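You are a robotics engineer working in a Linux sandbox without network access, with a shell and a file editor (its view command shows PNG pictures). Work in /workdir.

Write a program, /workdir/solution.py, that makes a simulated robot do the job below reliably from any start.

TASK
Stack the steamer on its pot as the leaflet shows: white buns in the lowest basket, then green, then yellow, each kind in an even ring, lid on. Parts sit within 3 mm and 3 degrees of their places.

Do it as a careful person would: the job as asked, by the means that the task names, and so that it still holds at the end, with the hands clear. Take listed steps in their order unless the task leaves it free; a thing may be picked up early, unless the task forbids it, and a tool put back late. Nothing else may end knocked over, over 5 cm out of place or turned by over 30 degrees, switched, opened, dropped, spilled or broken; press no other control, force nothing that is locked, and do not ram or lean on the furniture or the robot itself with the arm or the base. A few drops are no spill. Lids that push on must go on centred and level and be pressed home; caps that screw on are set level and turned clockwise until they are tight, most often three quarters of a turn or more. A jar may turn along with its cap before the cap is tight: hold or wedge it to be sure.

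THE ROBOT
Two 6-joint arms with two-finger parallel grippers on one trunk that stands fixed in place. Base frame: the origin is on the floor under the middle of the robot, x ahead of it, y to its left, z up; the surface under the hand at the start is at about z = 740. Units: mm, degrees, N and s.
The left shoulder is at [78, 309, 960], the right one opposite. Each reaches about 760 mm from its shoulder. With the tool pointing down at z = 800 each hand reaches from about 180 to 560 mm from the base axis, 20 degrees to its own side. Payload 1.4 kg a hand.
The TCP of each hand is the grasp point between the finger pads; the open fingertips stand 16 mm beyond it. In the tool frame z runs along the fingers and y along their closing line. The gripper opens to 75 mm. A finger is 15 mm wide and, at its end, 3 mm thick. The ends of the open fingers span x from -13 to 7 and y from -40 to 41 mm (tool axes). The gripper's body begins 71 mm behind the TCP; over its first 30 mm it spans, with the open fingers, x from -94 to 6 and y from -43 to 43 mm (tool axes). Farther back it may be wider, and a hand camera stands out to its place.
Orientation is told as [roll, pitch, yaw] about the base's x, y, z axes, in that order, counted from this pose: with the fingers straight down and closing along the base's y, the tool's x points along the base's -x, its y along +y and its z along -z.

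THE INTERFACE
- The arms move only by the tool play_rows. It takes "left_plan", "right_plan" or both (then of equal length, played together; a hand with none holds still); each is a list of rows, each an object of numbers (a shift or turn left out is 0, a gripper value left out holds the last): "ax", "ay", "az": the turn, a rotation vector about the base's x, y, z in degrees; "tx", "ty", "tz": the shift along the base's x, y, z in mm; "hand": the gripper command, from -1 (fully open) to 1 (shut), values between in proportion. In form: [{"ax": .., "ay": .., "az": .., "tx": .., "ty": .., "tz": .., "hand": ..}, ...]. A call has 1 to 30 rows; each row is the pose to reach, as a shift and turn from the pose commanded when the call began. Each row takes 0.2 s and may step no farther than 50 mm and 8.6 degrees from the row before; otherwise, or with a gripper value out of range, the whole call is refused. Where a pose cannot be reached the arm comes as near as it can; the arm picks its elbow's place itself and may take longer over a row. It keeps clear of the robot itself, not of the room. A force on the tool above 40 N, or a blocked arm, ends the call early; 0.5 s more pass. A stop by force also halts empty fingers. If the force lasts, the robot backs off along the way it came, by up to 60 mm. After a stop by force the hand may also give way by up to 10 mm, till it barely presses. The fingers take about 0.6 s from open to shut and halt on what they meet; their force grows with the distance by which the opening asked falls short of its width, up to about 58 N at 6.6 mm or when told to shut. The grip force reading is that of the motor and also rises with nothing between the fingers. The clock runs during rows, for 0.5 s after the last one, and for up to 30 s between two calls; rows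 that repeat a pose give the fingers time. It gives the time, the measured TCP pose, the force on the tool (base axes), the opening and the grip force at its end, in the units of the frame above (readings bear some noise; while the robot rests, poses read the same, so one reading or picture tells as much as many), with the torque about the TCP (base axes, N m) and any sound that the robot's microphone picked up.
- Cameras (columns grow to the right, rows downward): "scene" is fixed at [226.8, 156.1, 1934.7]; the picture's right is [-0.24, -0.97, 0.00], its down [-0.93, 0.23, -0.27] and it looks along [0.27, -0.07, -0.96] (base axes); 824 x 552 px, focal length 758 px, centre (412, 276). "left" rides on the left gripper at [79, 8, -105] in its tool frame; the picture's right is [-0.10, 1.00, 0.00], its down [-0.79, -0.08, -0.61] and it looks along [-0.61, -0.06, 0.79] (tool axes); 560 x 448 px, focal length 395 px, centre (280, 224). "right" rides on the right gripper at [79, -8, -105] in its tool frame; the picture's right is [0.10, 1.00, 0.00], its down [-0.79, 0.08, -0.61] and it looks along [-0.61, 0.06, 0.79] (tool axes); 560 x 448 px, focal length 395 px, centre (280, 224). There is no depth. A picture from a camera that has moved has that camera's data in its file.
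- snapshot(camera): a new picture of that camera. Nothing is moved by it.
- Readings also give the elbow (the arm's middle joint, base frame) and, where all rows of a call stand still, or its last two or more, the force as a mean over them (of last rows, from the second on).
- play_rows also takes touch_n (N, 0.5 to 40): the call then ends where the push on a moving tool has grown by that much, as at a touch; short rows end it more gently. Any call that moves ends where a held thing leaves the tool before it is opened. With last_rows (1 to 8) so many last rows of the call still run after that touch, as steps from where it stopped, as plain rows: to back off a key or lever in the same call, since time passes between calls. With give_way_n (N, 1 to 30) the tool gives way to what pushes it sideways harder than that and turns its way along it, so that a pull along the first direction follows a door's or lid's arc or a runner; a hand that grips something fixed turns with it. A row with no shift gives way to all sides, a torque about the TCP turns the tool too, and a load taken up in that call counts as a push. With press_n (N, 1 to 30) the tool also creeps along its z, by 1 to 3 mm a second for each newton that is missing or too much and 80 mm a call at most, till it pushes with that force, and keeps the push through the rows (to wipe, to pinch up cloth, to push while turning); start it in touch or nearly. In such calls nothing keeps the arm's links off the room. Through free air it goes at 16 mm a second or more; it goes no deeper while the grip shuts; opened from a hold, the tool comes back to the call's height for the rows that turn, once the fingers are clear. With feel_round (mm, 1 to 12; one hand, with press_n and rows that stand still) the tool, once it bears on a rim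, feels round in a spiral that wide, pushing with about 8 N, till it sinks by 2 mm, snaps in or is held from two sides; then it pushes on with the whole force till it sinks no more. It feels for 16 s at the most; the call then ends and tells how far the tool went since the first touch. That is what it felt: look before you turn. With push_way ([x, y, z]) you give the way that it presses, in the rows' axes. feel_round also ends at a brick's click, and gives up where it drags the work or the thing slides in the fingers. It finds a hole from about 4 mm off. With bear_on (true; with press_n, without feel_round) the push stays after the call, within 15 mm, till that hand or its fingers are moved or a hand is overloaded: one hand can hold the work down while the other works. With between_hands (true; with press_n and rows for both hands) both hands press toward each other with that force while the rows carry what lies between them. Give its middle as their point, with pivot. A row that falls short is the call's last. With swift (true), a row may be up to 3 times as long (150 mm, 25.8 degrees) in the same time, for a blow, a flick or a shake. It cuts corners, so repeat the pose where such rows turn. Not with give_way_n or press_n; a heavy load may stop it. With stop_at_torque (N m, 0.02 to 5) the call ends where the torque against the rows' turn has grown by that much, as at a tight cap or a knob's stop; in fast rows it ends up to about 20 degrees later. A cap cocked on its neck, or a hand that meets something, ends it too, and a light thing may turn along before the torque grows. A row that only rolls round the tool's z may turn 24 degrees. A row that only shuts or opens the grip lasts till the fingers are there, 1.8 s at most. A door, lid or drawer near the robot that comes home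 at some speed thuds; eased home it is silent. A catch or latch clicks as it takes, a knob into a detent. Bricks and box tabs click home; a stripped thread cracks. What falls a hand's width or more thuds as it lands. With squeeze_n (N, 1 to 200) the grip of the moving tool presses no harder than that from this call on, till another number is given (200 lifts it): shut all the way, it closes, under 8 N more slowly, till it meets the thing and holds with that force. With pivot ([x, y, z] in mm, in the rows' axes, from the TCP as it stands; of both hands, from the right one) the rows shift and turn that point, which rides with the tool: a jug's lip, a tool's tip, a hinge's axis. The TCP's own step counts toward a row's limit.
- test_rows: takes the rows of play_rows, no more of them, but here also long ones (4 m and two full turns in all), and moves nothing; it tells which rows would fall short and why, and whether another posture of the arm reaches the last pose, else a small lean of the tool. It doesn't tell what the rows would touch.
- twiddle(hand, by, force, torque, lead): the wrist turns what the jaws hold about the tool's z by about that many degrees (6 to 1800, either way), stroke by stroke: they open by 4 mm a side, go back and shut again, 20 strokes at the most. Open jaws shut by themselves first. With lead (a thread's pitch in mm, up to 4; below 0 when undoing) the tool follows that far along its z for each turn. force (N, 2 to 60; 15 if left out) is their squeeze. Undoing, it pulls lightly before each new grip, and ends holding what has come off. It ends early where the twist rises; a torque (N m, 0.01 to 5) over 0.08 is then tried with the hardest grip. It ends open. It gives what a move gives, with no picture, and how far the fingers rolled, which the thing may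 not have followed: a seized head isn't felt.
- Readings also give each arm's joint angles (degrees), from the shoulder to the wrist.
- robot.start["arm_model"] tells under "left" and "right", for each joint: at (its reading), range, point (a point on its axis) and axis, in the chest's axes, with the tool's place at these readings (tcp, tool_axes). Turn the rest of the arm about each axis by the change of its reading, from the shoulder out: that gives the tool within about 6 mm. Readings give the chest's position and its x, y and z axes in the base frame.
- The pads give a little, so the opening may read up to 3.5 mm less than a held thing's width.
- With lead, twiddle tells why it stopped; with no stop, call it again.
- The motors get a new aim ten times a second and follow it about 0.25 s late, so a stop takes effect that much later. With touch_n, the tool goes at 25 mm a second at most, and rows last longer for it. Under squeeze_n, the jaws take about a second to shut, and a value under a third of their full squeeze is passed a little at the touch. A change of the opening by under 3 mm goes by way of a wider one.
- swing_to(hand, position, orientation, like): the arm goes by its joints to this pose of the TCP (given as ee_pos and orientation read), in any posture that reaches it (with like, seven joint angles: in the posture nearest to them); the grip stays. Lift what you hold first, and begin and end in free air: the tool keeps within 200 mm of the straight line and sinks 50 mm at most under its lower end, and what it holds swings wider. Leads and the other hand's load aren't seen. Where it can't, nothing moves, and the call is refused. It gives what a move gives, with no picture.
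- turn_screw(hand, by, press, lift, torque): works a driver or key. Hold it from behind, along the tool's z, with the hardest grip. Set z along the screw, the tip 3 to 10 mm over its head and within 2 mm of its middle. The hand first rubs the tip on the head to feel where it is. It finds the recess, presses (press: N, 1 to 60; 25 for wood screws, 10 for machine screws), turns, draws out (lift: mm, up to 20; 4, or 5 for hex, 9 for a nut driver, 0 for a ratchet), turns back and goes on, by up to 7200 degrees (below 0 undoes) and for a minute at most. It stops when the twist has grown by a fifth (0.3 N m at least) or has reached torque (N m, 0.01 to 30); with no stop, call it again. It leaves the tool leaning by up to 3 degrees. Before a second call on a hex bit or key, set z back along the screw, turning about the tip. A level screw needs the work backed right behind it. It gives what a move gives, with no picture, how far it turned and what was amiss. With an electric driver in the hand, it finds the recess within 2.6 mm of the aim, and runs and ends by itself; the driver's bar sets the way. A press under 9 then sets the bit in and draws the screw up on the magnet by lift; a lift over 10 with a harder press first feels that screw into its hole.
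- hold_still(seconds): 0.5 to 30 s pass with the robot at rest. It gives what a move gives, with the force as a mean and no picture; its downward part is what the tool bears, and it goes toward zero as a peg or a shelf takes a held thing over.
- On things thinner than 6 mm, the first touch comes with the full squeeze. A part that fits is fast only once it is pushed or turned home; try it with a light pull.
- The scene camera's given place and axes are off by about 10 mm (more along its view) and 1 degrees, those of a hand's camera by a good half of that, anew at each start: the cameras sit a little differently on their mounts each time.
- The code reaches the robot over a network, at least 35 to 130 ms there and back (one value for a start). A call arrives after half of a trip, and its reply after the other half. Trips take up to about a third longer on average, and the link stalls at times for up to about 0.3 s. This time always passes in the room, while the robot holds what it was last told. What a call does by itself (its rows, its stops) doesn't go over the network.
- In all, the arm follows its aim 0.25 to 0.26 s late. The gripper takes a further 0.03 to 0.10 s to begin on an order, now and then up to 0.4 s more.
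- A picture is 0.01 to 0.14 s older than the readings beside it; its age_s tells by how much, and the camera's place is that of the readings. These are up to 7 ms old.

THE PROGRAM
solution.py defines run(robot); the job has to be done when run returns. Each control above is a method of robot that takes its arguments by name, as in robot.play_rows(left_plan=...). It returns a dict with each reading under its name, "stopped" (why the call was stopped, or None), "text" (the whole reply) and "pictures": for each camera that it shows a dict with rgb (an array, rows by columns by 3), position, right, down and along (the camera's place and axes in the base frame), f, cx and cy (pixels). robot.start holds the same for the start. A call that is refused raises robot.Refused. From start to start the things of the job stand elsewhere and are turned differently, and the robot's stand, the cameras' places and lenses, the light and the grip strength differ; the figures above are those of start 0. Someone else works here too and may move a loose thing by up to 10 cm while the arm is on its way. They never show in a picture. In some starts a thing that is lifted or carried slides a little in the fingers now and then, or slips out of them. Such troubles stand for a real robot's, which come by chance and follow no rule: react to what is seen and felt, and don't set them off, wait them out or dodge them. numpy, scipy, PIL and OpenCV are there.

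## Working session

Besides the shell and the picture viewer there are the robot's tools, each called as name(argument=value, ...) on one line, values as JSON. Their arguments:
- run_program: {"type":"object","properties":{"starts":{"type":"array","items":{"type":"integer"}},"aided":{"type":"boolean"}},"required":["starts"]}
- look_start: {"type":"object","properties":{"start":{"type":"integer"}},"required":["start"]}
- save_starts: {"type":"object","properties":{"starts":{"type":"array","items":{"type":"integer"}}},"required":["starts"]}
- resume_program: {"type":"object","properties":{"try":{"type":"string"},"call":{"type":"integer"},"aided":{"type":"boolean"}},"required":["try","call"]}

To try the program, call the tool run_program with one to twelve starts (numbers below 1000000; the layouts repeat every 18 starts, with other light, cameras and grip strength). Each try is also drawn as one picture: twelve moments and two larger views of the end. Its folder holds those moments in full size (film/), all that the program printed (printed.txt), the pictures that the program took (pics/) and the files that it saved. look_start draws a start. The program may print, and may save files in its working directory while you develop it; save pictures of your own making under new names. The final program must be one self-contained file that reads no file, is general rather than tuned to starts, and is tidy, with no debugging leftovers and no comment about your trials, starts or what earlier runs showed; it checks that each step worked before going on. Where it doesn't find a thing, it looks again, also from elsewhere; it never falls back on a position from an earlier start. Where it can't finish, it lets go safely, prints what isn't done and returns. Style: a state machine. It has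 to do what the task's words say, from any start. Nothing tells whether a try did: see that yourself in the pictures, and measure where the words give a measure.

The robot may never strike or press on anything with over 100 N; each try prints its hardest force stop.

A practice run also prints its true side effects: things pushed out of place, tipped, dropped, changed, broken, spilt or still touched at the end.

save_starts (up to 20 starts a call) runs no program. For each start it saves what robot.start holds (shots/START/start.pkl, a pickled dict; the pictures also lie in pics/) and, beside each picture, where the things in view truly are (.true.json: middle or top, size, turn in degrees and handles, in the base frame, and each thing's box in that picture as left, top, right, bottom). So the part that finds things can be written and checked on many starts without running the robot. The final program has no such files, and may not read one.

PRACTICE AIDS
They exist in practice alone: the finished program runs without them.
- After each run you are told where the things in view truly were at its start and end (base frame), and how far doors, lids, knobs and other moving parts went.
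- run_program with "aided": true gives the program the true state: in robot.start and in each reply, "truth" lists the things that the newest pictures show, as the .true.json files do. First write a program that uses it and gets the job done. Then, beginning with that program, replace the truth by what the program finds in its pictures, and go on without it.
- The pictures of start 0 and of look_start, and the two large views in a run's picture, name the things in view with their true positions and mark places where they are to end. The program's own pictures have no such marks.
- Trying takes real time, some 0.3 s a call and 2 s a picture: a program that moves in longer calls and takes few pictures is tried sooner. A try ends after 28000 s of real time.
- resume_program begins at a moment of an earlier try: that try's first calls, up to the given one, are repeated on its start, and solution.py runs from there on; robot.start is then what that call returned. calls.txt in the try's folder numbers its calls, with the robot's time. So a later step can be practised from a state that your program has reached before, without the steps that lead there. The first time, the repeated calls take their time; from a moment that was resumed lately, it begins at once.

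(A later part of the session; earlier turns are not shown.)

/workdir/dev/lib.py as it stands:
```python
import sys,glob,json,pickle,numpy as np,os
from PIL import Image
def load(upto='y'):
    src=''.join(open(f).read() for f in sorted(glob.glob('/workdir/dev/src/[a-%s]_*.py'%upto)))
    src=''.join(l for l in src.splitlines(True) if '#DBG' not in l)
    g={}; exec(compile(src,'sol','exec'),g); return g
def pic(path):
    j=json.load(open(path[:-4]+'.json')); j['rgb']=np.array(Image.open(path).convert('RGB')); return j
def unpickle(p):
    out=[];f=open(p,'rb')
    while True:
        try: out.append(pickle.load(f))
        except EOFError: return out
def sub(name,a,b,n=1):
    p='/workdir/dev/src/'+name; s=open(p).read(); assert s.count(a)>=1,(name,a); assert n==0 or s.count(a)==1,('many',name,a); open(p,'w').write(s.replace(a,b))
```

run_program(starts=[218,220,221,223,224,228,229,231,232,233,242,250], aided=true)

```text
start 218: the program ran to its end; ended at 918 s after 614 calls; force stops 0; side effects: none; picture: runs/027_start218/film.png
truly, at the start (base frame, mm): steamer pot middle [474.0, 233.0, 777.0], turned -92.0 degrees; bamboo basket middle [343.0, 432.0, 771.0], turned -89.0 degrees; pork bun middle [440.0, -287.0, 754.0], turned 50.0 degrees; pork bun middle [411.0, 86.0, 758.0], turned -141.0 degrees; pork bun middle [711.0, 18.0, 754.0], turned 73.0 degrees; pork bun middle [597.0, 40.0, 754.0], turned 47.0 degrees; bamboo basket middle [341.0, 598.0, 771.0], turned -64.0 degrees; spinach bun middle [403.0, 21.0, 758.0], turned 150.0 degrees; spinach bun middle [513.0, -42.0, 758.0], turned -50.0 degrees; spinach bun middle [314.0, 173.0, 754.0], turned 104.0 degrees; spinach bun middle [470.0, 69.0, 758.0], turned 173.0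 degrees; spinach bun middle [308.0, 87.0, 758.0], turned 27.0 degrees; bamboo basket middle [509.0, 434.0, 771.0], turned -39.0 degrees; open dumpling middle [376.0, -37.0, 759.0], turned -129.0 degrees; open dumpling middle [322.0, 30.0, 759.0], turned -88.0 degrees; open dumpling middle [302.0, 234.0, 755.0], turned -30.0 degrees
truly, at the end (base frame, mm): steamer pot middle [474.0, 233.0, 777.0], turned -92.0 degrees; bamboo basket middle [474.0, 232.0, 835.0], turned -93.0 degrees; bamboo basket middle [474.0, 233.0, 882.0], turned -93.0 degrees; bamboo basket middle [474.0, 234.0, 929.0], turned -92.0 degrees; bamboo lid middle [474.0, 235.0, 975.0], turned -92.0 degrees; parts tray middle [425.0, 516.0, 746.0], turned -89.0 degrees
The steamer is stacked and filled.

start 220: the program ran to its end; ended at 1434 s after 887 calls; force stops 0; side effects: none; picture: runs/027_start220/film.png
truly, at the start (base frame, mm): steamer pot middle [430.0, 28.0, 777.0], turned -90.0 degrees; bamboo basket middle [285.0, 257.0, 771.0], turned -95.0 degrees; pork bun middle [552.0, -141.0, 754.0], turned 143.0 degrees; pork bun middle [375.0, -267.0, 758.0], turned -178.0 degrees; pork bun middle [353.0, -178.0, 758.0], turned 94.0 degrees; pork bun middle [481.0, -351.0, 758.0], turned 172.0 degrees; pork bun middle [292.0, -145.0, 758.0], turned 91.0 degrees; bamboo basket middle [298.0, 422.0, 771.0], turned -70.0 degrees; spinach bun middle [681.0, -190.0, 754.0], turned 163.0 degrees; spinach bun middle [282.0, -240.0, 758.0], turned 102.0 degrees; spinach bun middle [420.0, -207.0, 758.0], turned -30.0 degrees; spinach bun middle [422.0, -514.0, 754.0], turned 80.0 degrees; spinach bun middle [499.0, -277.0, 758.0], turned 73.0 degrees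; bamboo basket middle [451.0, 244.0, 771.0], turned -45.0 degrees; open dumpling middle [207.0, -3.0, 755.0], turned 1.0 degrees; open dumpling middle [251.0, -350.0, 759.0], turned 103.0 degrees
truly, at the end (base frame, mm): steamer pot middle [430.0, 28.0, 777.0], turned -90.0 degrees; bamboo basket middle [431.0, 28.0, 835.0], turned -91.0 degrees; bamboo basket middle [431.0, 28.0, 882.0], turned -90.0 degrees; bamboo basket middle [431.0, 29.0, 929.0], turned -90.0 degrees; bamboo lid middle [430.0, 29.0, 975.0], turned 90.0 degrees; parts tray middle [374.0, 333.0, 746.0], turned -95.0 degrees; parts tray middle [373.0, -221.0, 746.0], turned -90.0 degrees
The steamer is stacked and filled.

start 221: the program ran to its end; ended at 2323 s after 1478 calls; force stops 0; side effects: none; picture: runs/027_start221/film.png
truly, at the start (base frame, mm): steamer pot middle [483.0, 32.0, 777.0], turned -91.0 degrees; bamboo basket middle [406.0, 223.0, 771.0], turned -85.0 degrees; pork bun middle [328.0, -53.0, 754.0], turned -73.0 degrees; pork bun middle [583.0, -248.0, 758.0], turned 61.0 degrees; pork bun middle [332.0, -407.0, 754.0], turned 124.0 degrees; pork bun middle [594.0, -165.0, 758.0], turned -30.0 degrees; pork bun middle [440.0, -332.0, 758.0], turned 32.0 degrees; bamboo basket middle [392.0, 388.0, 771.0], turned -60.0 degrees; spinach bun middle [498.0, -390.0, 754.0], turned 98.0 degrees; spinach bun middle [297.0, -295.0, 754.0], turned 178.0 degrees; spinach bun middle [325.0, 20.0, 754.0], turned -90.0 degrees; spinach bun middle [603.0, -334.0, 758.0], turned 108.0 degrees; spinach bun middle [360.0, -311.0, 758.0], turned 174.0 degrees; bamboo basket middle [571.0, 237.0, 771.0], turned -35.0 degrees; open dumpling middle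 [412.0, -410.0, 755.0], turned -64.0 degrees; open dumpling middle [383.0, -259.0, 759.0], turned 146.0 degrees
truly, at the end (base frame, mm): steamer pot middle [483.0, 33.0, 777.0], turned -91.0 degrees; bamboo basket middle [482.0, 32.0, 882.0], turned -95.0 degrees; bamboo basket middle [482.0, 33.0, 835.0], turned -92.0 degrees; bamboo basket middle [482.0, 31.0, 929.0], turned -90.0 degrees; bamboo lid middle [484.0, 31.0, 975.0], turned -91.0 degrees; parts tray middle [481.0, 312.0, 746.0], turned -85.0 degrees; parts tray middle [473.0, -221.0, 746.0], turned -90.0 degrees
The steamer is stacked and filled.

start 223: the program ran to its end; ended at 1375 s after 870 calls; force stops 0; side effects: none; picture: runs/027_start223/film.png
truly, at the start (base frame, mm): steamer pot middle [553.0, 183.0, 777.0], turned -88.0 degrees; bamboo basket middle [457.0, 385.0, 771.0], turned -90.0 degrees; pork bun middle [390.0, 191.0, 754.0], turned -165.0 degrees; pork bun middle [581.0, -263.0, 754.0], turned -159.0 degrees; pork bun middle [569.0, -155.0, 758.0], turned -161.0 degrees; pork bun middle [488.0, -118.0, 758.0], turned -89.0 degrees; pork bun middle [640.0, 36.0, 758.0], turned -81.0 degrees; bamboo basket middle [457.0, 551.0, 771.0], turned -65.0 degrees; spinach bun middle [410.0, -98.0, 758.0], turned 133.0 degrees; spinach bun middle [376.0, -251.0, 754.0], turned -143.0 degrees; spinach bun middle [455.0, -283.0, 754.0], turned 147.0 degrees; spinach bun middle [701.0, -150.0, 754.0], turned 177.0 degrees; spinach bun middle [638.0, -149.0, 758.0], turned -147.0 degrees; bamboo basket middle [623.0, 385.0, 771.0], turned -40.0 degrees; open dumpling middle [653.0, -24.0, 759.0], turned -121.0 degrees; open dumpling middle [344.0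, -57.0, 755.0], turned 164.0 degrees
truly, at the end (base frame, mm): steamer pot middle [553.0, 183.0, 777.0], turned -88.0 degrees; bamboo basket middle [553.0, 182.0, 835.0], turned -89.0 degrees; bamboo basket middle [554.0, 182.0, 882.0], turned -88.0 degrees; bamboo basket middle [553.0, 182.0, 929.0], turned -87.0 degrees; bamboo lid middle [553.0, 182.0, 975.0], turned -87.0 degrees; parts tray middle [540.0, 468.0, 746.0], turned -90.0 degrees
The steamer is stacked and filled.

start 224: the program ran to its end; ended at 1398 s after 917 calls; force stops 0; side effects: none; picture: runs/027_start224/film.png
truly, at the start (base frame, mm): steamer pot middle [398.0, 232.0, 777.0], turned -89.0 degrees; bamboo basket middle [294.0, 448.0, 771.0], turned -88.0 degrees; pork bun middle [316.0, -188.0, 754.0], turned 127.0 degrees; pork bun middle [182.0, -69.0, 754.0], turned -42.0 degrees; pork bun middle [473.0, -90.0, 758.0], turned 121.0 degrees; pork bun middle [321.0, 1.0, 758.0], turned -170.0 degrees; pork bun middle [376.0, -151.0, 758.0], turned 149.0 degrees; bamboo basket middle [288.0, 614.0, 771.0], turned -63.0 degrees; spinach bun middle [205.0, 96.0, 754.0], turned -145.0 degrees; spinach bun middle [208.0, 166.0, 754.0], turned 109.0 degrees; spinach bun middle [552.0, 46.0, 754.0], turned 156.0 degrees; spinach bun middle [345.0, -52.0, 758.0], turned 18.0 degrees; spinach bun middle [329.0, 108.0, 758.0], turned 134.0 degrees; bamboo basket middle [460.0, 454.0, 771.0], turned -38.0 degrees; open dumpling middle [246.0, -147.0, 759.0], turned -166.0 degrees; open dumpling middle [230.0, 222.0, 755.0], turned 164.0 degrees
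truly, at the end (base frame, mm): steamer pot middle [398.0, 232.0, 777.0], turned -89.0 degrees; bamboo basket middle [398.0, 231.0, 835.0], turned -89.0 degrees; bamboo basket middle [397.0, 232.0, 882.0], turned -89.0 degrees; bamboo basket middle [398.0, 232.0, 929.0], turned -89.0 degrees; bamboo lid middle [399.0, 233.0, 975.0], turned -89.0 degrees; parts tray middle [374.0, 534.0, 746.0], turned -88.0 degrees
The steamer is stacked and filled.

start 228: the program ran to its end; ended at 1539 s after 921 calls; force stops 0; side effects: none; picture: runs/027_start228/film.png
truly, at the start (base frame, mm): steamer pot middle [513.0, 90.0, 777.0], turned -90.0 degrees; bamboo basket middle [406.0, 293.0, 771.0], turned -87.0 degrees; pork bun middle [380.0, -275.0, 758.0], turned -78.0 degrees; pork bun middle [454.0, -359.0, 754.0], turned -21.0 degrees; pork bun middle [354.0, 30.0, 754.0], turned 155.0 degrees; pork bun middle [282.0, -105.0, 754.0], turned -115.0 degrees; pork bun middle [598.0, -104.0, 758.0], turned 83.0 degrees; bamboo basket middle [398.0, 459.0, 771.0], turned -62.0 degrees; spinach bun middle [422.0, -101.0, 758.0], turned 76.0 degrees; spinach bun middle [539.0, -286.0, 758.0], turned -73.0 degrees; spinach bun middle [282.0, 123.0, 754.0], turned -153.0 degrees; spinach bun middle [553.0, -41.0, 758.0], turned -5.0 degrees; spinach bun middle [488.0, -76.0, 758.0], turned 179.0 degrees; bamboo basket middle [572.0, 301.0, 771.0], turned -37.0 degrees; open dumpling middle [296.0, 31.0, 755.0], turned -123.0 degrees; open dumpling middle [465.0, -271.0, 759.0], turned 59.0 degrees
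truly, at the end (base frame, mm): steamer pot middle [513.0, 90.0, 777.0], turned -90.0 degrees; bamboo basket middle [513.0, 89.0, 835.0], turned -90.0 degrees; bamboo basket middle [513.0, 89.0, 882.0], turned -90.0 degrees; bamboo basket middle [513.0, 88.0, 929.0], turned -90.0 degrees; bamboo lid middle [514.0, 88.0, 975.0], turned -90.0 degrees; parts tray middle [485.0, 380.0, 746.0], turned -87.0 degrees; parts tray middle [473.0, -171.0, 746.0], turned -90.0 degrees
The steamer is stacked and filled.

start 229: the program ran to its end; ended at 1110 s after 738 calls; force stops 0; side effects: none; picture: runs/027_start229/film.png
truly, at the start (base frame, mm): steamer pot middle [463.0, 240.0, 777.0], turned -90.0 degrees; bamboo basket middle [341.0, 457.0, 771.0], turned -95.0 degrees; pork bun middle [326.0, -29.0, 758.0], turned -49.0 degrees; pork bun middle [321.0, -212.0, 754.0], turned -62.0 degrees; pork bun middle [469.0, 14.0, 758.0], turned -3.0 degrees; pork bun middle [551.0, -68.0, 758.0], turned 151.0 degrees; pork bun middle [288.0, 262.0, 754.0], turned 102.0 degrees; bamboo basket middle [357.0, 622.0, 771.0], turned -70.0 degrees; spinach bun middle [449.0, -142.0, 758.0], turned 165.0 degrees; spinach bun middle [379.0, -86.0, 758.0], turned 168.0 degrees; spinach bun middle [331.0, 70.0, 758.0], turned 12.0 degrees; spinach bun middle [469.0, -36.0, 758.0], turned -172.0 degrees; spinach bun middle [509.0, -239.0, 754.0], turned 163.0 degrees; bamboo basket middle [506.0, 441.0, 771.0], turned -45.0 degrees; open dumpling middle [288.0, 178.0, 755.0], turned -55.0 degrees; open dumpling middle [435.0, 79.0, 759.0], turned -34.0 degrees
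truly, at the end (base frame, mm): steamer pot middle [463.0, 240.0, 777.0], turned -90.0 degrees; bamboo basket middle [462.0, 240.0, 835.0], turned -91.0 degrees; bamboo basket middle [462.0, 239.0, 882.0], turned -91.0 degrees; bamboo basket middle [463.0, 239.0, 929.0], turned -91.0 degrees; bamboo lid middle [464.0, 240.0, 975.0], turned -91.0 degrees; parts tray middle [432.0, 532.0, 746.0], turned -95.0 degrees
The steamer is stacked and filled.

start 231: the program ran to its end; ended at 1061 s after 649 calls; force stops 0; side effects: none; picture: runs/027_start231/film.png
truly, at the start (base frame, mm): steamer pot middle [513.0, 190.0, 777.0], turned -90.0 degrees; bamboo basket middle [395.0, 403.0, 771.0], turned -89.0 degrees; pork bun middle [589.0, -64.0, 758.0], turned -44.0 degrees; pork bun middle [601.0, -158.0, 758.0], turned 102.0 degrees; pork bun middle [332.0, 140.0, 754.0], turned -43.0 degrees; pork bun middle [517.0, -116.0, 758.0], turned -54.0 degrees; pork bun middle [588.0, 55.0, 758.0], turned 16.0 degrees; bamboo basket middle [392.0, 569.0, 771.0], turned -64.0 degrees; spinach bun middle [528.0, -254.0, 754.0], turned -179.0 degrees; spinach bun middle [419.0, -65.0, 758.0], turned -144.0 degrees; spinach bun middle [663.0, -132.0, 754.0], turned 101.0 degrees; spinach bun middle [282.0, 9.0, 754.0], turned 51.0 degrees; spinach bun middle [297.0, -139.0, 754.0], turned 81.0 degrees; bamboo basket middle [560.0, 405.0, 771.0], turned -39.0 degrees; open dumpling middle [410.0, 11.0, 759.0], turned 65.0 degrees; open dumpling middle [342.0, 211.0, 755.0], turned -68.0 degrees
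truly, at the end (base frame, mm): steamer pot middle [513.0, 190.0, 777.0], turned -90.0 degrees; bamboo basket middle [513.0, 189.0, 835.0], turned -91.0 degrees; bamboo basket middle [513.0, 190.0, 882.0], turned -91.0 degrees; bamboo basket middle [513.0, 189.0, 929.0], turned -90.0 degrees; bamboo lid middle [513.0, 189.0, 975.0], turned -91.0 degrees; parts tray middle [476.0, 487.0, 746.0], turned -89.0 degrees
The steamer is stacked and filled.

start 232: the program ran to its end; ended at 2001 s after 1251 calls; force stops 0; side effects: none; picture: runs/027_start232/film.png
truly, at the start (base frame, mm): steamer pot middle [513.0, 90.0, 777.0], turned -90.0 degrees; bamboo basket middle [384.0, 291.0, 771.0], turned -89.0 degrees; pork bun middle [435.0, -129.0, 758.0], turned -42.0 degrees; pork bun middle [341.0, -361.0, 754.0], turned -142.0 degrees; pork bun middle [506.0, -100.0, 758.0], turned -113.0 degrees; pork bun middle [444.0, -281.0, 758.0], turned -91.0 degrees; pork bun middle [649.0, -90.0, 754.0], turned 169.0 degrees; bamboo basket middle [383.0, 457.0, 771.0], turned -64.0 degrees; spinach bun middle [328.0, 83.0, 754.0], turned -56.0 degrees; spinach bun middle [541.0, -452.0, 754.0], turned 148.0 degrees; spinach bun middle [387.0, -278.0, 758.0], turned 44.0 degrees; spinach bun middle [752.0, -192.0, 754.0], turned -45.0 degrees; spinach bun middle [561.0, -54.0, 758.0], turned -87.0 degrees; bamboo basket middle [550.0, 293.0, 771.0], turned -39.0 degrees; open dumpling middle [651.0, -327.0, 755.0], turned -126.0 degrees; open dumpling middle [545.0, -212.0, 759.0], turned -65.0 degrees
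truly, at the end (base frame, mm): steamer pot middle [513.0, 90.0, 777.0], turned -90.0 degrees; bamboo basket middle [512.0, 91.0, 835.0], turned -90.0 degrees; bamboo basket middle [512.0, 91.0, 882.0], turned -90.0 degrees; bamboo basket middle [512.0, 90.0, 929.0], turned -91.0 degrees; bamboo lid middle [513.0, 90.0, 975.0], turned -90.0 degrees; parts tray middle [466.0, 375.0, 746.0], turned -89.0 degrees; parts tray middle [473.0, -171.0, 746.0], turned -90.0 degrees
The steamer is stacked and filled.

start 233: the program ran to its end; ended at 991 s after 617 calls; force stops 0; side effects: none; picture: runs/027_start233/film.png
truly, at the start (base frame, mm): steamer pot middle [463.0, 240.0, 777.0], turned -90.0 degrees; bamboo basket middle [349.0, 466.0, 771.0], turned -95.0 degrees; pork bun middle [305.0, 251.0, 754.0], turned -150.0 degrees; pork bun middle [596.0, -124.0, 754.0], turned 129.0 degrees; pork bun middle [599.0, -48.0, 754.0], turned -140.0 degrees; pork bun middle [388.0, -111.0, 758.0], turned -23.0 degrees; pork bun middle [255.0, 178.0, 754.0], turned -153.0 degrees; bamboo basket middle [363.0, 632.0, 771.0], turned -70.0 degrees; spinach bun middle [250.0, 67.0, 754.0], turned 85.0 degrees; spinach bun middle [453.0, 14.0, 758.0], turned -73.0 degrees; spinach bun middle [513.0, 32.0, 758.0], turned -12.0 degrees; spinach bun middle [311.0, -151.0, 758.0], turned -61.0 degrees; spinach bun middle [468.0, -205.0, 754.0], turned 80.0 degrees; bamboo basket middle [515.0, 453.0, 771.0], turned -45.0 degrees; open dumpling middle [397.0, 24.0, 759.0], turned 90.0 degrees; open dumpling middle [611.0, 64.0, 755.0], turned 97.0 degrees
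truly, at the end (base frame, mm): steamer pot middle [463.0, 240.0, 777.0], turned -90.0 degrees; bamboo basket middle [463.0, 239.0, 835.0], turned -91.0 degrees; bamboo basket middle [463.0, 240.0, 882.0], turned -90.0 degrees; bamboo basket middle [463.0, 240.0, 929.0], turned -90.0 degrees; bamboo lid middle [464.0, 239.0, 975.0], turned -90.0 degrees; parts tray middle [439.0, 542.0, 746.0], turned -95.0 degrees
The steamer is stacked and filled.

start 242: the program ran to its end; ended at 1284 s after 843 calls; force stops 0; side effects: none; picture: runs/027_start242/film.png
truly, at the start (base frame, mm): steamer pot middle [398.0, 232.0, 777.0], turned -89.0 degrees; bamboo basket middle [294.0, 448.0, 771.0], turned -88.0 degrees; pork bun middle [316.0, -188.0, 754.0], turned 127.0 degrees; pork bun middle [182.0, -69.0, 754.0], turned -42.0 degrees; pork bun middle [473.0, -90.0, 758.0], turned 122.0 degrees; pork bun middle [321.0, 1.0, 758.0], turned -170.0 degrees; pork bun middle [376.0, -151.0, 758.0], turned 149.0 degrees; bamboo basket middle [288.0, 614.0, 771.0], turned -63.0 degrees; spinach bun middle [205.0, 96.0, 754.0], turned -145.0 degrees; spinach bun middle [208.0, 166.0, 754.0], turned 109.0 degrees; spinach bun middle [552.0, 46.0, 754.0], turned 156.0 degrees; spinach bun middle [345.0, -52.0, 758.0], turned 18.0 degrees; spinach bun middle [329.0, 109.0, 758.0], turned 134.0 degrees; bamboo basket middle [460.0, 454.0, 771.0], turned -38.0 degrees; open dumpling middle [246.0, -147.0, 759.0], turned -166.0 degrees; open dumpling middle [230.0, 223.0, 755.0], turned 164.0 degrees
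truly, at the end (base frame, mm): steamer pot middle [398.0, 232.0, 777.0], turned -89.0 degrees; bamboo basket middle [398.0, 232.0, 835.0], turned -90.0 degrees; bamboo basket middle [398.0, 232.0, 882.0], turned -90.0 degrees; bamboo basket middle [398.0, 232.0, 929.0], turned -91.0 degrees; bamboo lid middle [399.0, 231.0, 975.0], turned -90.0 degrees; parts tray middle [374.0, 534.0, 746.0], turned -88.0 degrees
The steamer is stacked and filled.

start 250: the program ran to its end; ended at 1372 s after 831 calls; force stops 0; side effects: none; picture: runs/027_start250/film.png
truly, at the start (base frame, mm): steamer pot middle [513.0, 90.0, 777.0], turned -90.0 degrees; bamboo basket middle [384.0, 291.0, 771.0], turned -89.0 degrees; pork bun middle [435.0, -129.0, 758.0], turned -42.0 degrees; pork bun middle [341.0, -361.0, 754.0], turned -142.0 degrees; pork bun middle [506.0, -100.0, 758.0], turned -113.0 degrees; pork bun middle [444.0, -281.0, 758.0], turned -91.0 degrees; pork bun middle [649.0, -90.0, 754.0], turned 169.0 degrees; bamboo basket middle [383.0, 457.0, 771.0], turned -64.0 degrees; spinach bun middle [328.0, 83.0, 754.0], turned -56.0 degrees; spinach bun middle [541.0, -452.0, 754.0], turned 148.0 degrees; spinach bun middle [387.0, -278.0, 758.0], turned 44.0 degrees; spinach bun middle [752.0, -192.0, 754.0], turned -45.0 degrees; spinach bun middle [561.0, -54.0, 758.0], turned -87.0 degrees; bamboo basket middle [550.0, 293.0, 771.0], turned -39.0 degrees; open dumpling middle [651.0, -327.0, 755.0], turned -126.0 degrees; open dumpling middle [545.0, -212.0, 759.0], turned -65.0 degrees
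truly, at the end (base frame, mm): steamer pot middle [513.0, 90.0, 777.0], turned -90.0 degrees; bamboo basket middle [513.0, 89.0, 835.0], turned -92.0 degrees; bamboo basket middle [512.0, 89.0, 882.0], turned -91.0 degrees; bamboo basket middle [512.0, 88.0, 929.0], turned -90.0 degrees; bamboo lid middle [512.0, 89.0, 975.0], turned -90.0 degrees; parts tray middle [466.0, 375.0, 746.0], turned -89.0 degrees; parts tray middle [473.0, -171.0, 746.0], turned -90.0 degrees
The steamer is stacked and filled.
```

```bash
cd /workdir; python3 dev/acc.py $(cd runs; ls -d 027_*) | cut -c1-250 | head -60; grep -n "TROUBLE\|CHECK\| pot \|CHOSEN" runs/027_start221/debug.txt | cut -c1-210 | sed -n 1,200p | awk 'NR>25' | head -150
```

```text
18 [0, -1]-1 [0, 0]-1 [0, 1]+0 | w 1.2 2.2 | g 1.8 1.5 
    [0.2 0.6 0.7] True  ; [0.2 0.3 0.5] True  ; [0.2 1.2 0.5] True  ; [0.1 1.9 0.4] True  ; [ 0.3 -0.9 -0.4] True 
20 [1, 0]-1 [1, 0]+0 [1, 1]+0 | w 2.2 1.0 | g 1.4 1.2 
    [-0.6 -0.4 0.8] True  ; [-0.4 0.8 0.5] True  ; [-0.3 -0.9 -0. ] True  ; [-0.7 0.2 0.1] True 
21 [-1, 0]-1 [-1, -1]-4 [-1, -2]+1 | w 3.5 2.5 | g 3.5 4.3 
    [ 0.8 -0. 1. ] True  ; [ 0.2 -0.4 0.6] True  ; [ 0.9 -1.7 -0.5] True  ; [-0.9 1.1 -0. ] True  ; [1.4 1. 0.7] True  ; [-0.6 1.4 -0.1] True 
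23 [0, -1]-1 [1, -1]+0 [0, -1]+1 | w 2.3 2.6 | g 2.3 1.8 
    [ 1.1 -0.4 0.4] True  ; [-0.2 0.1 0.2] True  ; [-0.7 1. -0.4] True  ; [-0.7 1.6 0.2] True  ; [2. 1.3 0.4] True  ; [ 0.6 1.6 -0.9] True 
24 [0, -1]+0 [-1, 0]+0 [0, 0]+0 | w 1.4 1.8 | g 1.4 1.9 | y 2.2 2.2 
    [0.5 0.4 0.1] True  ; [ 1.3 -0. 0.5] True  ; [ 2.1 -0.2 -0. ] True  ; [ 0.6 -0.4 -0.4] True  ; [-0.3 -0.4 -0.6] True 
28 [0, -1]+0 [0, -1]+0 [0, -2]+0 | w 1.3 1.6 | g 1.3 1.8 
    [-0.7 0.2 0.3] True  ; [0.7 0.4 0.3] True  ; [-0.9 -0.1 -0. ] True  ; [1. 2.6 0.1] True  ; [0.1 2.1 0.6] True  ; [0.5 1.9 0.1] True 
29 [-1, 0]-1 [-1, -1]-1 [0, -1]-1 | w 1.9 1.3 | g 2.3 1.9 
    [ 1. -0.2 0.3] True  ; [1.6 0.3 0.5] True  ; [0.2 0.5 0.6] True  ; [-0.2 0.3 0.6] True  ; [-0.3 -0.5 0.3] True 
31 [0, -1]-1 [0, 0]-1 [0, -1]+0 | w 1.2 1.1 | g 1.9 1.8 
    [0.5 0.6 0.8] True  ; [1.2 0.4 0.8] True  ; [ 0.8 -0.2 0.3] True  ; [ 0.1 0.7 -0. ] True 
32 [-1, 1]+0 [-1, 1]+0 [-1, 0]-1 | w 2.6 3.2 | g 2.2 1.8 
    [0.6 0.2 0.9] True  ; [ 0.1 -0.1 0.8] True  ; [ 0.7 -0.8 0.6] True  ; [1.1 1.3 0.7] True  ; [0.5 0.8 0. ] True 
33 [0, -1]-1 [0, 0]+0 [0, 0]+0 | w 2.6 1.4 | g 2.3 2.3 
    [0.6 0.5 0.3] True  ; [0.7 0. 0.3] True  ; [-0.1 -1.2 -0.3] True  ; [-0.7 0.5 -0.4] True 
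42 [0, 0]-1 [0, 0]-1 [0, 0]-2 | w 1.6 2.2 | g 2.8 2.4 
    [-0.6 0.3 0.4] True  ; [-0.5 1.1 0.4] True  ; [-0.3 0.3 0.1] True  ; [-0.5 1.3 0.4] True 
50 [0, -1]-2 [-1, -1]-1 [-1, -2]+0 | w 2.0 2.3 | g 0.9 1.9 
    [0.9 0.2 1.1] True  ; [0.1 0.1 0.5] True  ; [0.3 1. 0.6] True  ; [-0.1 1.9 0.1] True  ; [0.8 1.5 0.1] True 
426:[294 460 29]   pot basket 0 expected [-0.2 -1.3 -1.5] found [-0.1 -1.3 -1.5] yaw -2.5 True
427:[294 460 29] CHECK white [[-1.1, -0.7, 0.1], [0.8, 0.7, 0.3], [-1.1, -1.1, 0.0]]
438:[304 478 31] TROUBLE a bun was not where it had been seen 
442:[307 488 32] CHOSEN right white [ 580.  -254.9  757.4] tool (6 15 -0) in tool [-0.8 -0.   7.6] goal [ 372. -128.  757.] None
473:[330 523 33] CHOSEN left white [ 371.6 -128.8  757. ] tool (-54 40 0) in tool [ 1.2 -0.   6.7] goal [494.3  -8.8 831.4] None
512:[360 565 34]   pot basket 0 expected [-0.1 -1.3 -1.4] found [-0.2 -1.3 -1.4] yaw -2.4 True
513:[360 565 34] CHECK white [[0.8, 0.8, 0.3], [-0.9, -1.4, 0.1], [-1.0, -0.8, 0.2], [2.2, 0.0, 0.0]]
515:[360 565 35] CHOSEN left white [495.8  62.3 831.5] tool (42 50 0) in tool [0.9 0.  6.1] goal [496.7  63.7 831.4] None
556:[384 598 36]   pot basket 0 expected [-0.2 -1.3 -1.4] found [-0.2 -1.2 -1.4] yaw -2.4 True
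557:[384 598 36] CHECK white [[-0.7, -1.0, 0.2], [0.8, 1.1, 0.4], [2.2, 0.4, 0.2], [-1.2, -1.9, 0.0]]
559:[384 598 37] CHOSEN left white [454.4  52.5 831.7] tool (-30 15 7) in tool [-0.   0.  10.4] goal [453.6  51.4 831.3] None
591:[406 631 38]   pot basket 0 expected [-0.2 -1.2 -1.4] found [-0.2 -1.3 -1.4] yaw -2.4 True
592:[406 631 38] CHECK white [[-1.2, -1.3, 0.2], [0.3, 0.3, 0.0], [1.9, 0.6, 0.5], [-1.5, -5.3, 0.1]]
594:[406 631 38] CHOSEN left white [450.5   1.2 831.4] tool (30 5 -7) in tool [-0.1 -0.1  9.6] goal [452.    6.5 831.3] None
627:[429 667 39]   pot basket 0 expected [-0.2 -1.3 -1.4] found [-0.2 -1.3 -1.5] yaw -2.4 True
628:[429 667 39] CHECK white [[-1.1, -1.8, 0.2], [0.5, 1.2, 0.1], [0.7, -1.3, 0.1], [2.0, 0.4, 0.3]]
630:[429 667 40] CHOSEN left white [496.2  -8.3 831.7] tool (-60 40 -7) in tool [ 2.8 -0.2  8.7] goal [494.2  -8.7 831.3] None
660:[449 699 41]   pot basket 0 expected [-0.2 -1.3 -1.5] found [-0.2 -1.4 -1.5] yaw -2.4 True
661:[449 699 41] CHECK white [[0.3, 1.5, 0.1], [-0.9, -1.9, 0.2], [-0.2, -0.9, 0.7], [1.3, 0.5, 0.0]]
663:[449 699 41] CHOSEN left white [495.7  62.  831.5] tool (42 48 0) in tool [1.1 0.  6.1] goal [496.6  63.8 831.3] None
693:[469 729 42]   pot basket 0 expected [-0.2 -1.4 -1.5] found [-0.2 -1.2 -1.4] yaw -2.4 True
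694:[469 729 42] CHECK white [[-0.2, 2.2, 0.5], [1.1, 0.1, 0.1], [-0.5, -1.5, 0.0], [0.3, -1.3, 0.8]]
696:[469 729 43] CHOSEN left white [453.3  53.7 831.7] tool (-30 10 7) in tool [-0.1  0.1 10. ] goal [453.5  51.5 831.2] None
736:[499 773 44]   pot basket 0 expected [-0.2 -1.2 -1.4] found [-0.2 -1.1 -1.4] yaw -2.4 True
737:[499 773 44] CHECK white [[0.0, -1.1, 0.6], [-0.6, -1.4, 0.3], [0.7, 0.1, 0.1], [0.4, 0.2, 0.1]]
742:[502 780 44] TROUBLE a bun was not where it had been seen 
752:[513 802 46] TROUBLE a bun was not where it had been seen 
756:[514 803 47] CHOSEN right white [ 342.9 -478.1  753.6] tool (-30 5 0) in tool [-0.3 -0.   7.5] goal [ 372. -128.  757.] None
785:[535 837 48] CHOSEN left white [ 371.9 -127.8  757. ] tool (-54 35 0) in tool [0.9 0.  7.1] goal [521.8  26.8 831.3] None
816:[557 871 49]   pot basket 0 expected [-0.2 -1.2 -1.4] found [-0.2 -1.2 -1.4] yaw -2.4 True
817:[557 871 49] CHECK white [[0.8, -0.1, 0.1], [0.8, -1.1, 0.5], [0.1, -2.1, 0.3], [1.6, 0.0, 0.1], [0.4, -0.2, 0.1]]
820:[557 871 50] CHOSEN left white [496.6  61.9 831.6] tool (36 45 0) in tool [1.4 0.  6.2] goal [496.5  64.  831.3] None
851:[578 903 51]   pot basket 0 expected [-0.2 -1.2 -1.4] found [-0.2 -1.3 -1.5] yaw -2.4 True
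852:[578 903 51] CHECK white [[0.4, 0.2, 0.5], [0.6, -1.1, 0.0], [0.7, -1.4, 0.5], [0.3, 0.1, -0.1], [1.6, 0.1, 0.4]]
854:[578 903 52] CHOSEN left white [452.5   5.3 831.8] tool (18 5 -7) in tool [-0.1 -0.1  9.6] goal [451.8   6.7 831.2] None
892:[606 944 53]   pot basket 0 expected [-0.2 -1.3 -1.4] found [-0.2 -1.3 -1.4] yaw -2.4 True
893:[606 944 53] CHECK white [[0.2, 0.1, -0.0], [0.3, -0.1, 0.6], [0.3, -1.1, 0.0], [1.6, 0.2, 0.5], [0.5, -1.0, 0.2]]
895:[606 944 53] CHOSEN left basket [408.1 218.4 797.5] tool (-6 20 0) in tool [ -8.4 -67.   -4.7] goal [483.4  28.  908.2] -1.6491092817133612
945:[638 995 60]   pot basket 1 expected [ 0.1 -0.1 -1.4] found [ 0.2 -0.4 -1.4] yaw -2.1 False
946:[638 995 60] CHECK basket 1 [-0.1 -0.4  0.2] pot [ 0.2 -0.4  0.6] True [0. 0. 1.]
948:[638 995 61] CHOSEN left green [325.2  16.3 752.5] tool (6 15 -0) in tool [-0.8 -0.   7.6] goal [453.1  50.8 878.5] None
977:[659 1031 62]   pot basket 1 expected [ 0.2 -0.4 -1.6] found [-0.3 -2.  -1.4] yaw -2.3 True
978:[659 1031 62] CHECK green [[0.0, 1.9, -0.4]]
980:[659 1031 62] CHOSEN left green [452.9  52.8 878. ] tool (-36 10 0) in tool [-0.5 -0.   7.5] goal [452.9  50.9 878.3] None
1012:[681 1068 63]   pot basket 1 expected [-0.3 -1.9 -1.5] found [-0.2 -2.3 -1.5] yaw -2.4 True
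1013:[681 1068 63] CHECK green [[-1.0, -0.9, -0.1]]
1015:[681 1068 63] CHOSEN left green [452.1  50.1 878.3] tool (-36 10 0) in tool [-0.5 -0.   7.5] goal [453.1  51.1 878.3] None
1050:[704 1105 64]   pot basket 1 expected [-0.2 -2.2 -1.6] found [-0.3 -2.2 -1.5] yaw -2.5 True
1051:[704 1105 64] CHECK green [[0.4, 0.3, 0.1]]
1053:[705 1110 66] CHOSEN right green [ 293.2 -297.9  752.4] tool (0 -0 0) in tool [0.  0.  7.5] goal [308. -32. 753.] None
1079:[723 1140 67] CHOSEN left green [307.5 -32.6 753. ] tool (-48 15 -7) in tool [-0.  -0.  10.4] goal [451.7   6.8 878.2] None
1116:[751 1182 69]   pot basket 1 expected [-0.2 -2.2 -1.5] found [-0.1 -1.7 -1.5] yaw -2.4 True
1117:[751 1182 69] CHECK green [[0.2, 1.0, 0.1], [-0.6, 1.6, 0.0]]
1120:[751 1182 69] CHOSEN left green [451.1   8.6 878.3] tool (12 10 -7) in tool [-0.1 -0.1 10. ] goal [451.7   7.  878.2] None
1154:[774 1217 70]   pot basket 1 expected [-0.1 -1.7 -1.4] found [-0.1 -1.8 -1.5] yaw -2.4 True
1155:[774 1217 70] CHECK green [[0.1, 1.5, 0.3], [-0.1, -0.9, 0.0]]
1157:[774 1217 70] CHOSEN left green [453.4  53.2 878.6] tool (-42 10 0) in tool [-0.5  0.   7.5] goal [453.2  51.7 878.2] None
1189:[796 1253 71]   pot basket 1 expected [-0.1 -1.8 -1.5] found [-0.1 -1.7 -1.5] yaw -2.4 True
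1190:[796 1253 71] CHECK green [[-0.4, 1.1, 0.1], [-0.2, -1.1, 0.5]]
1192:[796 1253 72] CHOSEN left green [ 355.9 -314.7  756.3] tool (-36 56 0) in tool [0.5 0.  6. ] goal [496.3  64.1 878.2] None
1235:[830 1308 73]   pot basket 1 expected [-0.1 -1.7 -1.5] found [ 2.  -1.3 -1.2] yaw -2.4 True
1236:[830 1308 73] CHECK green [[-1.7, -0.4, 0.5], [-1.9, 2.5, 0.1], [0.6, 0.6, 0.1]]
1238:[830 1308 74] CHOSEN left green [450.8   6.4 878.7] tool (24 10 -7) in tool [-0.1 -0.1 10. ] goal [452.5   6.8 878.2] None
1272:[854 1344 75]   pot basket 1 expected [ 1.8 -1.3 -1.3] found [ 2.  -1.2 -1.2] yaw -2.4 True
1273:[854 1344 75] CHECK green [[-2.0, 2.9, 0.3], [0.6, 0.8, 0.6], [1.5, -1.0, -0.1]]
1276:[854 1344 76] CHOSEN left green [451.5  54.6 878.4] tool (-42 10 0) in tool [-0.5  0.   7.5] goal [453.5  51.7 878.1] None
1313:[881 1387 77]   pot basket 1 expected [ 2.  -1.2 -1.2] found [ 1.9 -1.3 -1.3] yaw -2.4 True
1314:[881 1387 77] CHECK green [[-0.7, 0.1, 0.1], [0.5, 0.7, 0.9], [1.6, -1.0, 0.1]]
1316:[881 1387 77] CHOSEN left green [453.5   5.8 878.2] tool (18 10 -7) in tool [-0.1 -0.1 10. ] goal [451.9   6.7 878.1] None
1351:[906 1424 78]   pot basket 1 expected [ 1.9 -1.3 -1.3] found [ 2.  -1.2 -1.3] yaw -2.5 True
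1352:[906 1424 78] CHECK green [[-1.2, 1.8, 0.4], [0.6, 0.6, 1.0], [0.9, -0.8, -0.0]]
1355:[906 1424 78] CHOSEN left green [452.   53.4 878.5] tool (-30 15 7) in tool [-0.   0.  10.4] goal [453.2  51.6 878.1] None
1386:[927 1458 80]   pot basket 1 expected [ 2.  -1.2 -1.3] found [ 2.  -1.1 -1.3] yaw -2.5 True
1387:[927 1458 80] CHECK green [[0.6, 0.6, 0.1], [0.5, 0.6, 1.0], [0.9, -0.8, -0.2]]
1389:[928 1464 81] CHOSEN right green [ 493.4 -395.3  752.5] tool (-78 -0 0) in tool [0.  0.  7.5] goal [308. -32. 753.] None
1426:[958 1509 82] CHOSEN left green [308.4 -32.6 753. ] tool (-48 40 0) in tool [1.2 0.  6.7] goal [493.8  -8.5 878.1] None
1466:[987 1551 83]   pot basket 1 expected [ 2.  -1.1 -1.3] found [ 2.  -1.3 -1.4] yaw -2.5 True
1467:[987 1551 83] CHECK green [[0.5, 0.8, 0.0], [0.4, 0.7, 1.0], [0.4, 0.4, 0.0], [0.8, -0.9, -0.3]]
1470:[988 1559 87] CHOSEN right green [ 599.3 -340.5  756.1] tool (-6 51 0) in tool [ 6.4 -0.  10.6] goal [308. -32. 753.] None
1501:[1011 1596 88] CHOSEN left green [307.7 -32.7 753. ] tool (-48 35 0) in tool [0.9 0.  7.1] goal [521.3  26.7 878.1] None
1533:[1034 1633 89]   pot basket 1 expected [ 2.  -1.3 -1.4] found [ 2.  -1.1 -1.4] yaw -2.5 True
1534:[1034 1633 89] CHECK green [[0.5, 0.7, 0.1], [0.3, 0.6, 1.0], [0.2, 0.4, 0.1], [1.3, 1.2, 0.1], [0.8, -1.0, -0.3]]
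1536:[1034 1633 89] CHOSEN left green [522.5  28.  878.2] tool (-6 40 7) in tool [2.8 0.2 8.7] goal [521.2  26.8 878.1] None
1567:[1055 1664 90]   pot basket 1 expected [ 2.  -1.1 -1.4] found [ 2.  -1.1 -1.4] yaw -2.5 True
1568:[1055 1664 90] CHECK green [[0.5, 0.7, 0.1], [0.2, 0.4, 0.3], [0.5, 0.6, 1.0], [-1.0, -0.5, 0.1], [0.8, -1.0, -0.4]]
1570:[1055 1664 90] CHOSEN left basket [573.7 231.  797. ] tool (0 25 0) in tool [-8.2 67.  -4.9] goal [482.8  27.8 955.1] -1.6491080647108798
1621:[1086 1716 96]   pot basket 2 expected [ 1.2 -1.9 -1.4] found [ 0.8 -1.6 -1.5] yaw -0.9 False
1622:[1086 1716 96] CHECK basket 1 [ 0.   1.7 -0.2] pot [ 0.9 -1.7 -0.5] True [0. 0. 1.]
1623:[1086 1716 96] TROUBLE the part does not sit true on the stack 
1627:[1087 1718 96] CHOSEN left basket [482.7  29.4 955. ] tool (-24 30 -0) in tool [ -8.1 -67.   -5.3] goal [482.7  27.7 955.2] -1.6697421054574177
1678:[1119 1758 97]   pot basket 2 expected [-0.1  1.  -1.4] found [-1.   1.1 -1.6] yaw -1.5 False
1679:[1119 1758 97] CHECK basket 1 [ 1.3 -1.3 -0.2] pot [-0.9  1.1 -0. ] True [0. 0. 1.]
1691:[1135 1790 99] TROUBLE a bun was not where it had been seen 
1695:[1137 1797 100] CHOSEN right yellow [545.6 -96.3 756.9] tool (90 53 0) in tool [ 4.  -0.   8.5] goal [484. 224. 757.] None
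1728:[1165 1845 101] CHOSEN left yellow [484.1 224.3 757. ] tool (-6 20 0) in tool [ 1.3 -0.  12.2] goal [448.8  27.9 924.9] None
1762:[1190 1883 102]   pot basket 2 expected [-0.9  1.1 -1.6] found [-1.2  1.  -1.6] yaw -1.5 True
1763:[1190 1883 102] CHECK yellow [[1.5, -1.0, 0.0]]
1765:[1190 1883 102] CHOSEN left yellow [450.   26.5 925.3] tool (0 20 0) in tool [ 1.3  0.  12.2] goal [448.6  27.6 925.2] None
1794:[1209 1914 103]   pot basket 2 expected [-1.2  1.  -1.5] found [-1.1  1.  -1.5] yaw -1.5 True
1795:[1209 1914 103] CHECK yellow [[-2.0, 1.3, 0.1]]
1798:[1209 1914 103] CHOSEN left yellow [446.7  28.9 925.2] tool (-6 20 0) in tool [ 1.3 -0.  12.2] goal [448.7  27.6 925.1] None
1808:[1215 1927 104] CHOSEN left yellow [463.8  23.6 925.2] tool (0 30 0) in tool [ 2.7  0.  11.2] goal [484. 224. 757.] None
1850:[1247 1970 106] CHOSEN left yellow [472.8 225.  757. ] tool (-6 20 0) in tool [ 1.3 -0.  12.2] goal [449.   27.6 925.1] None
1887:[1275 2014 107]   pot basket 2 expected [-1.1  1.  -1.9] found [-1.1  0.9 -1.9] yaw -1.9 True
1888:[1275 2014 107] CHECK yellow [[-0.7, -0.9, 0.0]]
1890:[1275 2014 107] CHOSEN left yellow [ 378.1 -262.6  757.3] tool (-60 40 0) in tool [ 3.8 -0.   9.9] goal [484.9  61.2 925.1] None
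1936:[1313 2076 109]   pot basket 2 expected [-1.1  0.9 -1.9] found [-1.1  1.2 -1.8] yaw -1.8 True
1937:[1313 2076 109] CHECK yellow [[-0.4, -1.0, -0.1], [2.9, 1.0, 0.2]]
1940:[1313 2076 109] CHOSEN left yellow [487.7  62.5 925.4] tool (36 50 0) in tool [ 9.   0.  15.3] goal [484.8  61.5 925.3] None
1971:[1334 2111 110]   pot basket 2 expected [-1.1  1.1 -1.8] found [-0.9  1.3 -2. ] yaw -1.8 True
1972:[1334 2111 110] CHECK yellow [[-1.0, -1.3, -0.0], [-0.3, -0.7, 0.1]]
1974:[1334 2111 110] CHOSEN left yellow [ 518.2 -146.   756.9] tool (-18 50 -0) in tool [ 4.1 -0.   8.7] goal [482.6  -8.  925.2] None
2003:[1354 2146 111]   pot basket 2 expected [-0.9  1.3 -2. ] found [-1.1  1.  -2. ] yaw -1.9 True
2004:[1354 2146 111] CHECK yellow [[-0.7, -1.0, -0.0], [1.3, 0.8, 0.0], [-0.0, -0.4, 0.2]]
2006:[1355 2151 112] CHOSEN right yellow [ 404.7 -417.2  753. ] tool (-18 10 0) in tool [ 0.3 -0.  12.5] goal [308. -32. 753.] None
2036:[1377 2185 113] CHOSEN left yellow [308.3 -32.2 753. ] tool (-54 35 0) in tool [ 3.3  0.  10.6] goal [518.4  25.4 925.2] None
2067:[1399 2221 114]   pot basket 2 expected [-1.1  1.  -2. ] found [-1.1  1.  -1.9] yaw -1.9 True
2068:[1399 2221 114] CHECK yellow [[1.4, 0.7, 0.0], [-0.1, -0.8, -0.0], [0.5, 0.8, 0.1], [-0.1, -0.3, 0.3]]
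2070:[1399 2221 114] CHOSEN left lid [563.7 395.6 767.3] tool (-85 -0 40) in tool [ -2.  -13.8  23.5] goal [483.4  26.9 972.2] -1.8848582094047504
2119:[1432 2266 116]   pot lid 3 expected [ 1.6  1.5 -1.9] found [ 1.5  0.8 -2.1] yaw -2.8 False
2120:[1432 2266 116] CHECK lid 1 [-2.  -1.4  0.2] pot [1.4 1.  0.7] True [0. 0. 1.]
2121:[1432 2266 116] TROUBLE the part does not sit true on the stack 
2125:[1433 2268 116] CHOSEN left lid [481.4  25.5 972.4] tool (-93 -0 40) in tool [ -2.  -13.8  23.5] goal [483.4  26.9 972.2] -1.8921411463476583
2189:[1477 2316 117]   pot lid 3 expected [-0.9  1.6 -1.9] found [-0.6  1.5 -2.2] yaw -2.0 False
2190:[1477 2316 117] CHECK lid 1 [ 0.6 -1.5  0.3] pot [-0.6  1.4 -0.1] True [0. 0. 1.]
```

```bash
cd /workdir; cat dev/acc.py; cat dev/shift.py; python3 dev/shift.py 027_start221 | cut -c1-220 | head -50
```

```text
"""python3 dev/acc.py run... : true places against the pot's frame, with what the program believed"""
import sys; sys.path.insert(0,'/workdir/dev')
from lib import *
import re
np.set_printoptions(precision=1,suppress=True,linewidth=200)
NM={'pork bun':0,'spinach bun':1,'open dumpling':2}
def rot(a): a=np.radians(a); return np.array([[np.cos(a),-np.sin(a)],[np.sin(a),np.cos(a)]])
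for run in sys.argv[1:]:
    F='/workdir/runs/'+run; C=unpickle(F+'/calls.pkl'); pot=None; parts={}; buns={}
    for i,(n,k,o) in enumerate(C):
        T=o.get('truth') or []
        for t in T:
            if t['name']=='steamer pot': pot=t
        if pot is None: continue
        now={}
        for t in T:
            c=np.array(t['centre'])
            if np.hypot(*(c[:2]-pot['centre'][:2]))>60: continue
            if t['name'] in('bamboo basket','bamboo lid'):
                for lv,z in enumerate((835,882,929,975)):
                    if abs(c[2]-z)<2.1: parts[lv]=t
            elif t['name'] in NM and abs(c[2]-(833+47*NM[t['name']]))<3: now.setdefault(NM[t['name']],[]).append(c[:2])
        for lv,b in now.items():
            if len(b)==(5,5,4)[lv]: buns[lv]=np.array(b)
    p=np.array(pot['centre'][:2]); py=(pot['yaw']+90+90)%180-90
    s=run[-2:]+' '
    for lv,t in sorted(parts.items()): s+='%s%+d ' %((np.array(t['centre'][:2])-p).astype(int).tolist(),(t['yaw']+90-py+90)%180-90)
    for lv,b in sorted(buns.items()):
        n=len(b); r=(38.2,38.2,34.8)[lv]; out=[]
        for c,y in ((p,py),(np.array(parts[lv]['centre'][:2]),(parts[lv]['yaw']+180)%180-90)):
            S=np.array([c+rot(y+360*k/n)@[r,0] for k in range(n)]); out.append(np.linalg.norm(b[:,None]-S,axis=-1).min(1).max())
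        s+='| %s %.1f %.1f '%('wgy'[lv],*out)
    print(s)
    L=[l for l in open(F+'/debug.txt') if re.search('CHECK (basket|lid)',l)]
    print('   ',' ; '.join(re.sub(r' +',' ',l.split(' pot ')[1].rsplit('[',1)[0]) for l in L))
"""true positions of the stack's parts over time (changes only)"""
import sys; sys.path.insert(0,'/workdir/dev')
from lib import *
import re
for run in sys.argv[1:]:
    F='/workdir/runs/'+run; C=unpickle(F+'/calls.pkl'); last={}; pot=None; ev={}
    st={}
    for l in open(F+'/debug.txt'):
        m=re.match(r'\[(\d+) .*?\] STATE (\w+)',l)
        if m: st[int(m[1])]=m[2]
    for i,(n,k,o) in enumerate(C):
        T=o.get('truth') or []
        for t in T:
            if t['name']=='steamer pot': pot=t
        if pot is None: continue
        for t in T:
            if t['name'].startswith('bamboo') and np.hypot(*(np.array(t['centre'][:2])-pot['centre'][:2]))<10:
                for lv,z in enumerate((835,882,929,975)):
                    if abs(t['centre'][2]-z)<2.1:
                        v=(int(t['centre'][0]-pot['centre'][0]),int(t['centre'][1]-pot['centre'][1]),int((t['yaw']-pot['yaw']+90)%180-90))
                        if last.get(lv)!=v: ev.setdefault(lv,[]).append('%d:%s%s'%(i,st[max(j for j in st if j<=i)][6:10],str(v).replace(' ',''))); last[lv]=v
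    print(run[-3:],' | '.join(' '.join(ev[lv]) for lv in sorted(ev)))
221 51:(0,-1,0) 52:(-1,0,-1) 53:(-1,1,-1) 57:e(-1,0,-1) 86:e(-1,1,-1) 187:e(0,1,1) 626:(0,0,0) 654:e(0,1,0) 825:e(-1,0,-1) | 627:(0,-1,0) 630:(0,0,-1) 654:e(0,2,-1) 746:e(0,1,-1) 825:e(-3,0,-3) 827:buns(-2,0,-3) 1076:(-2
```

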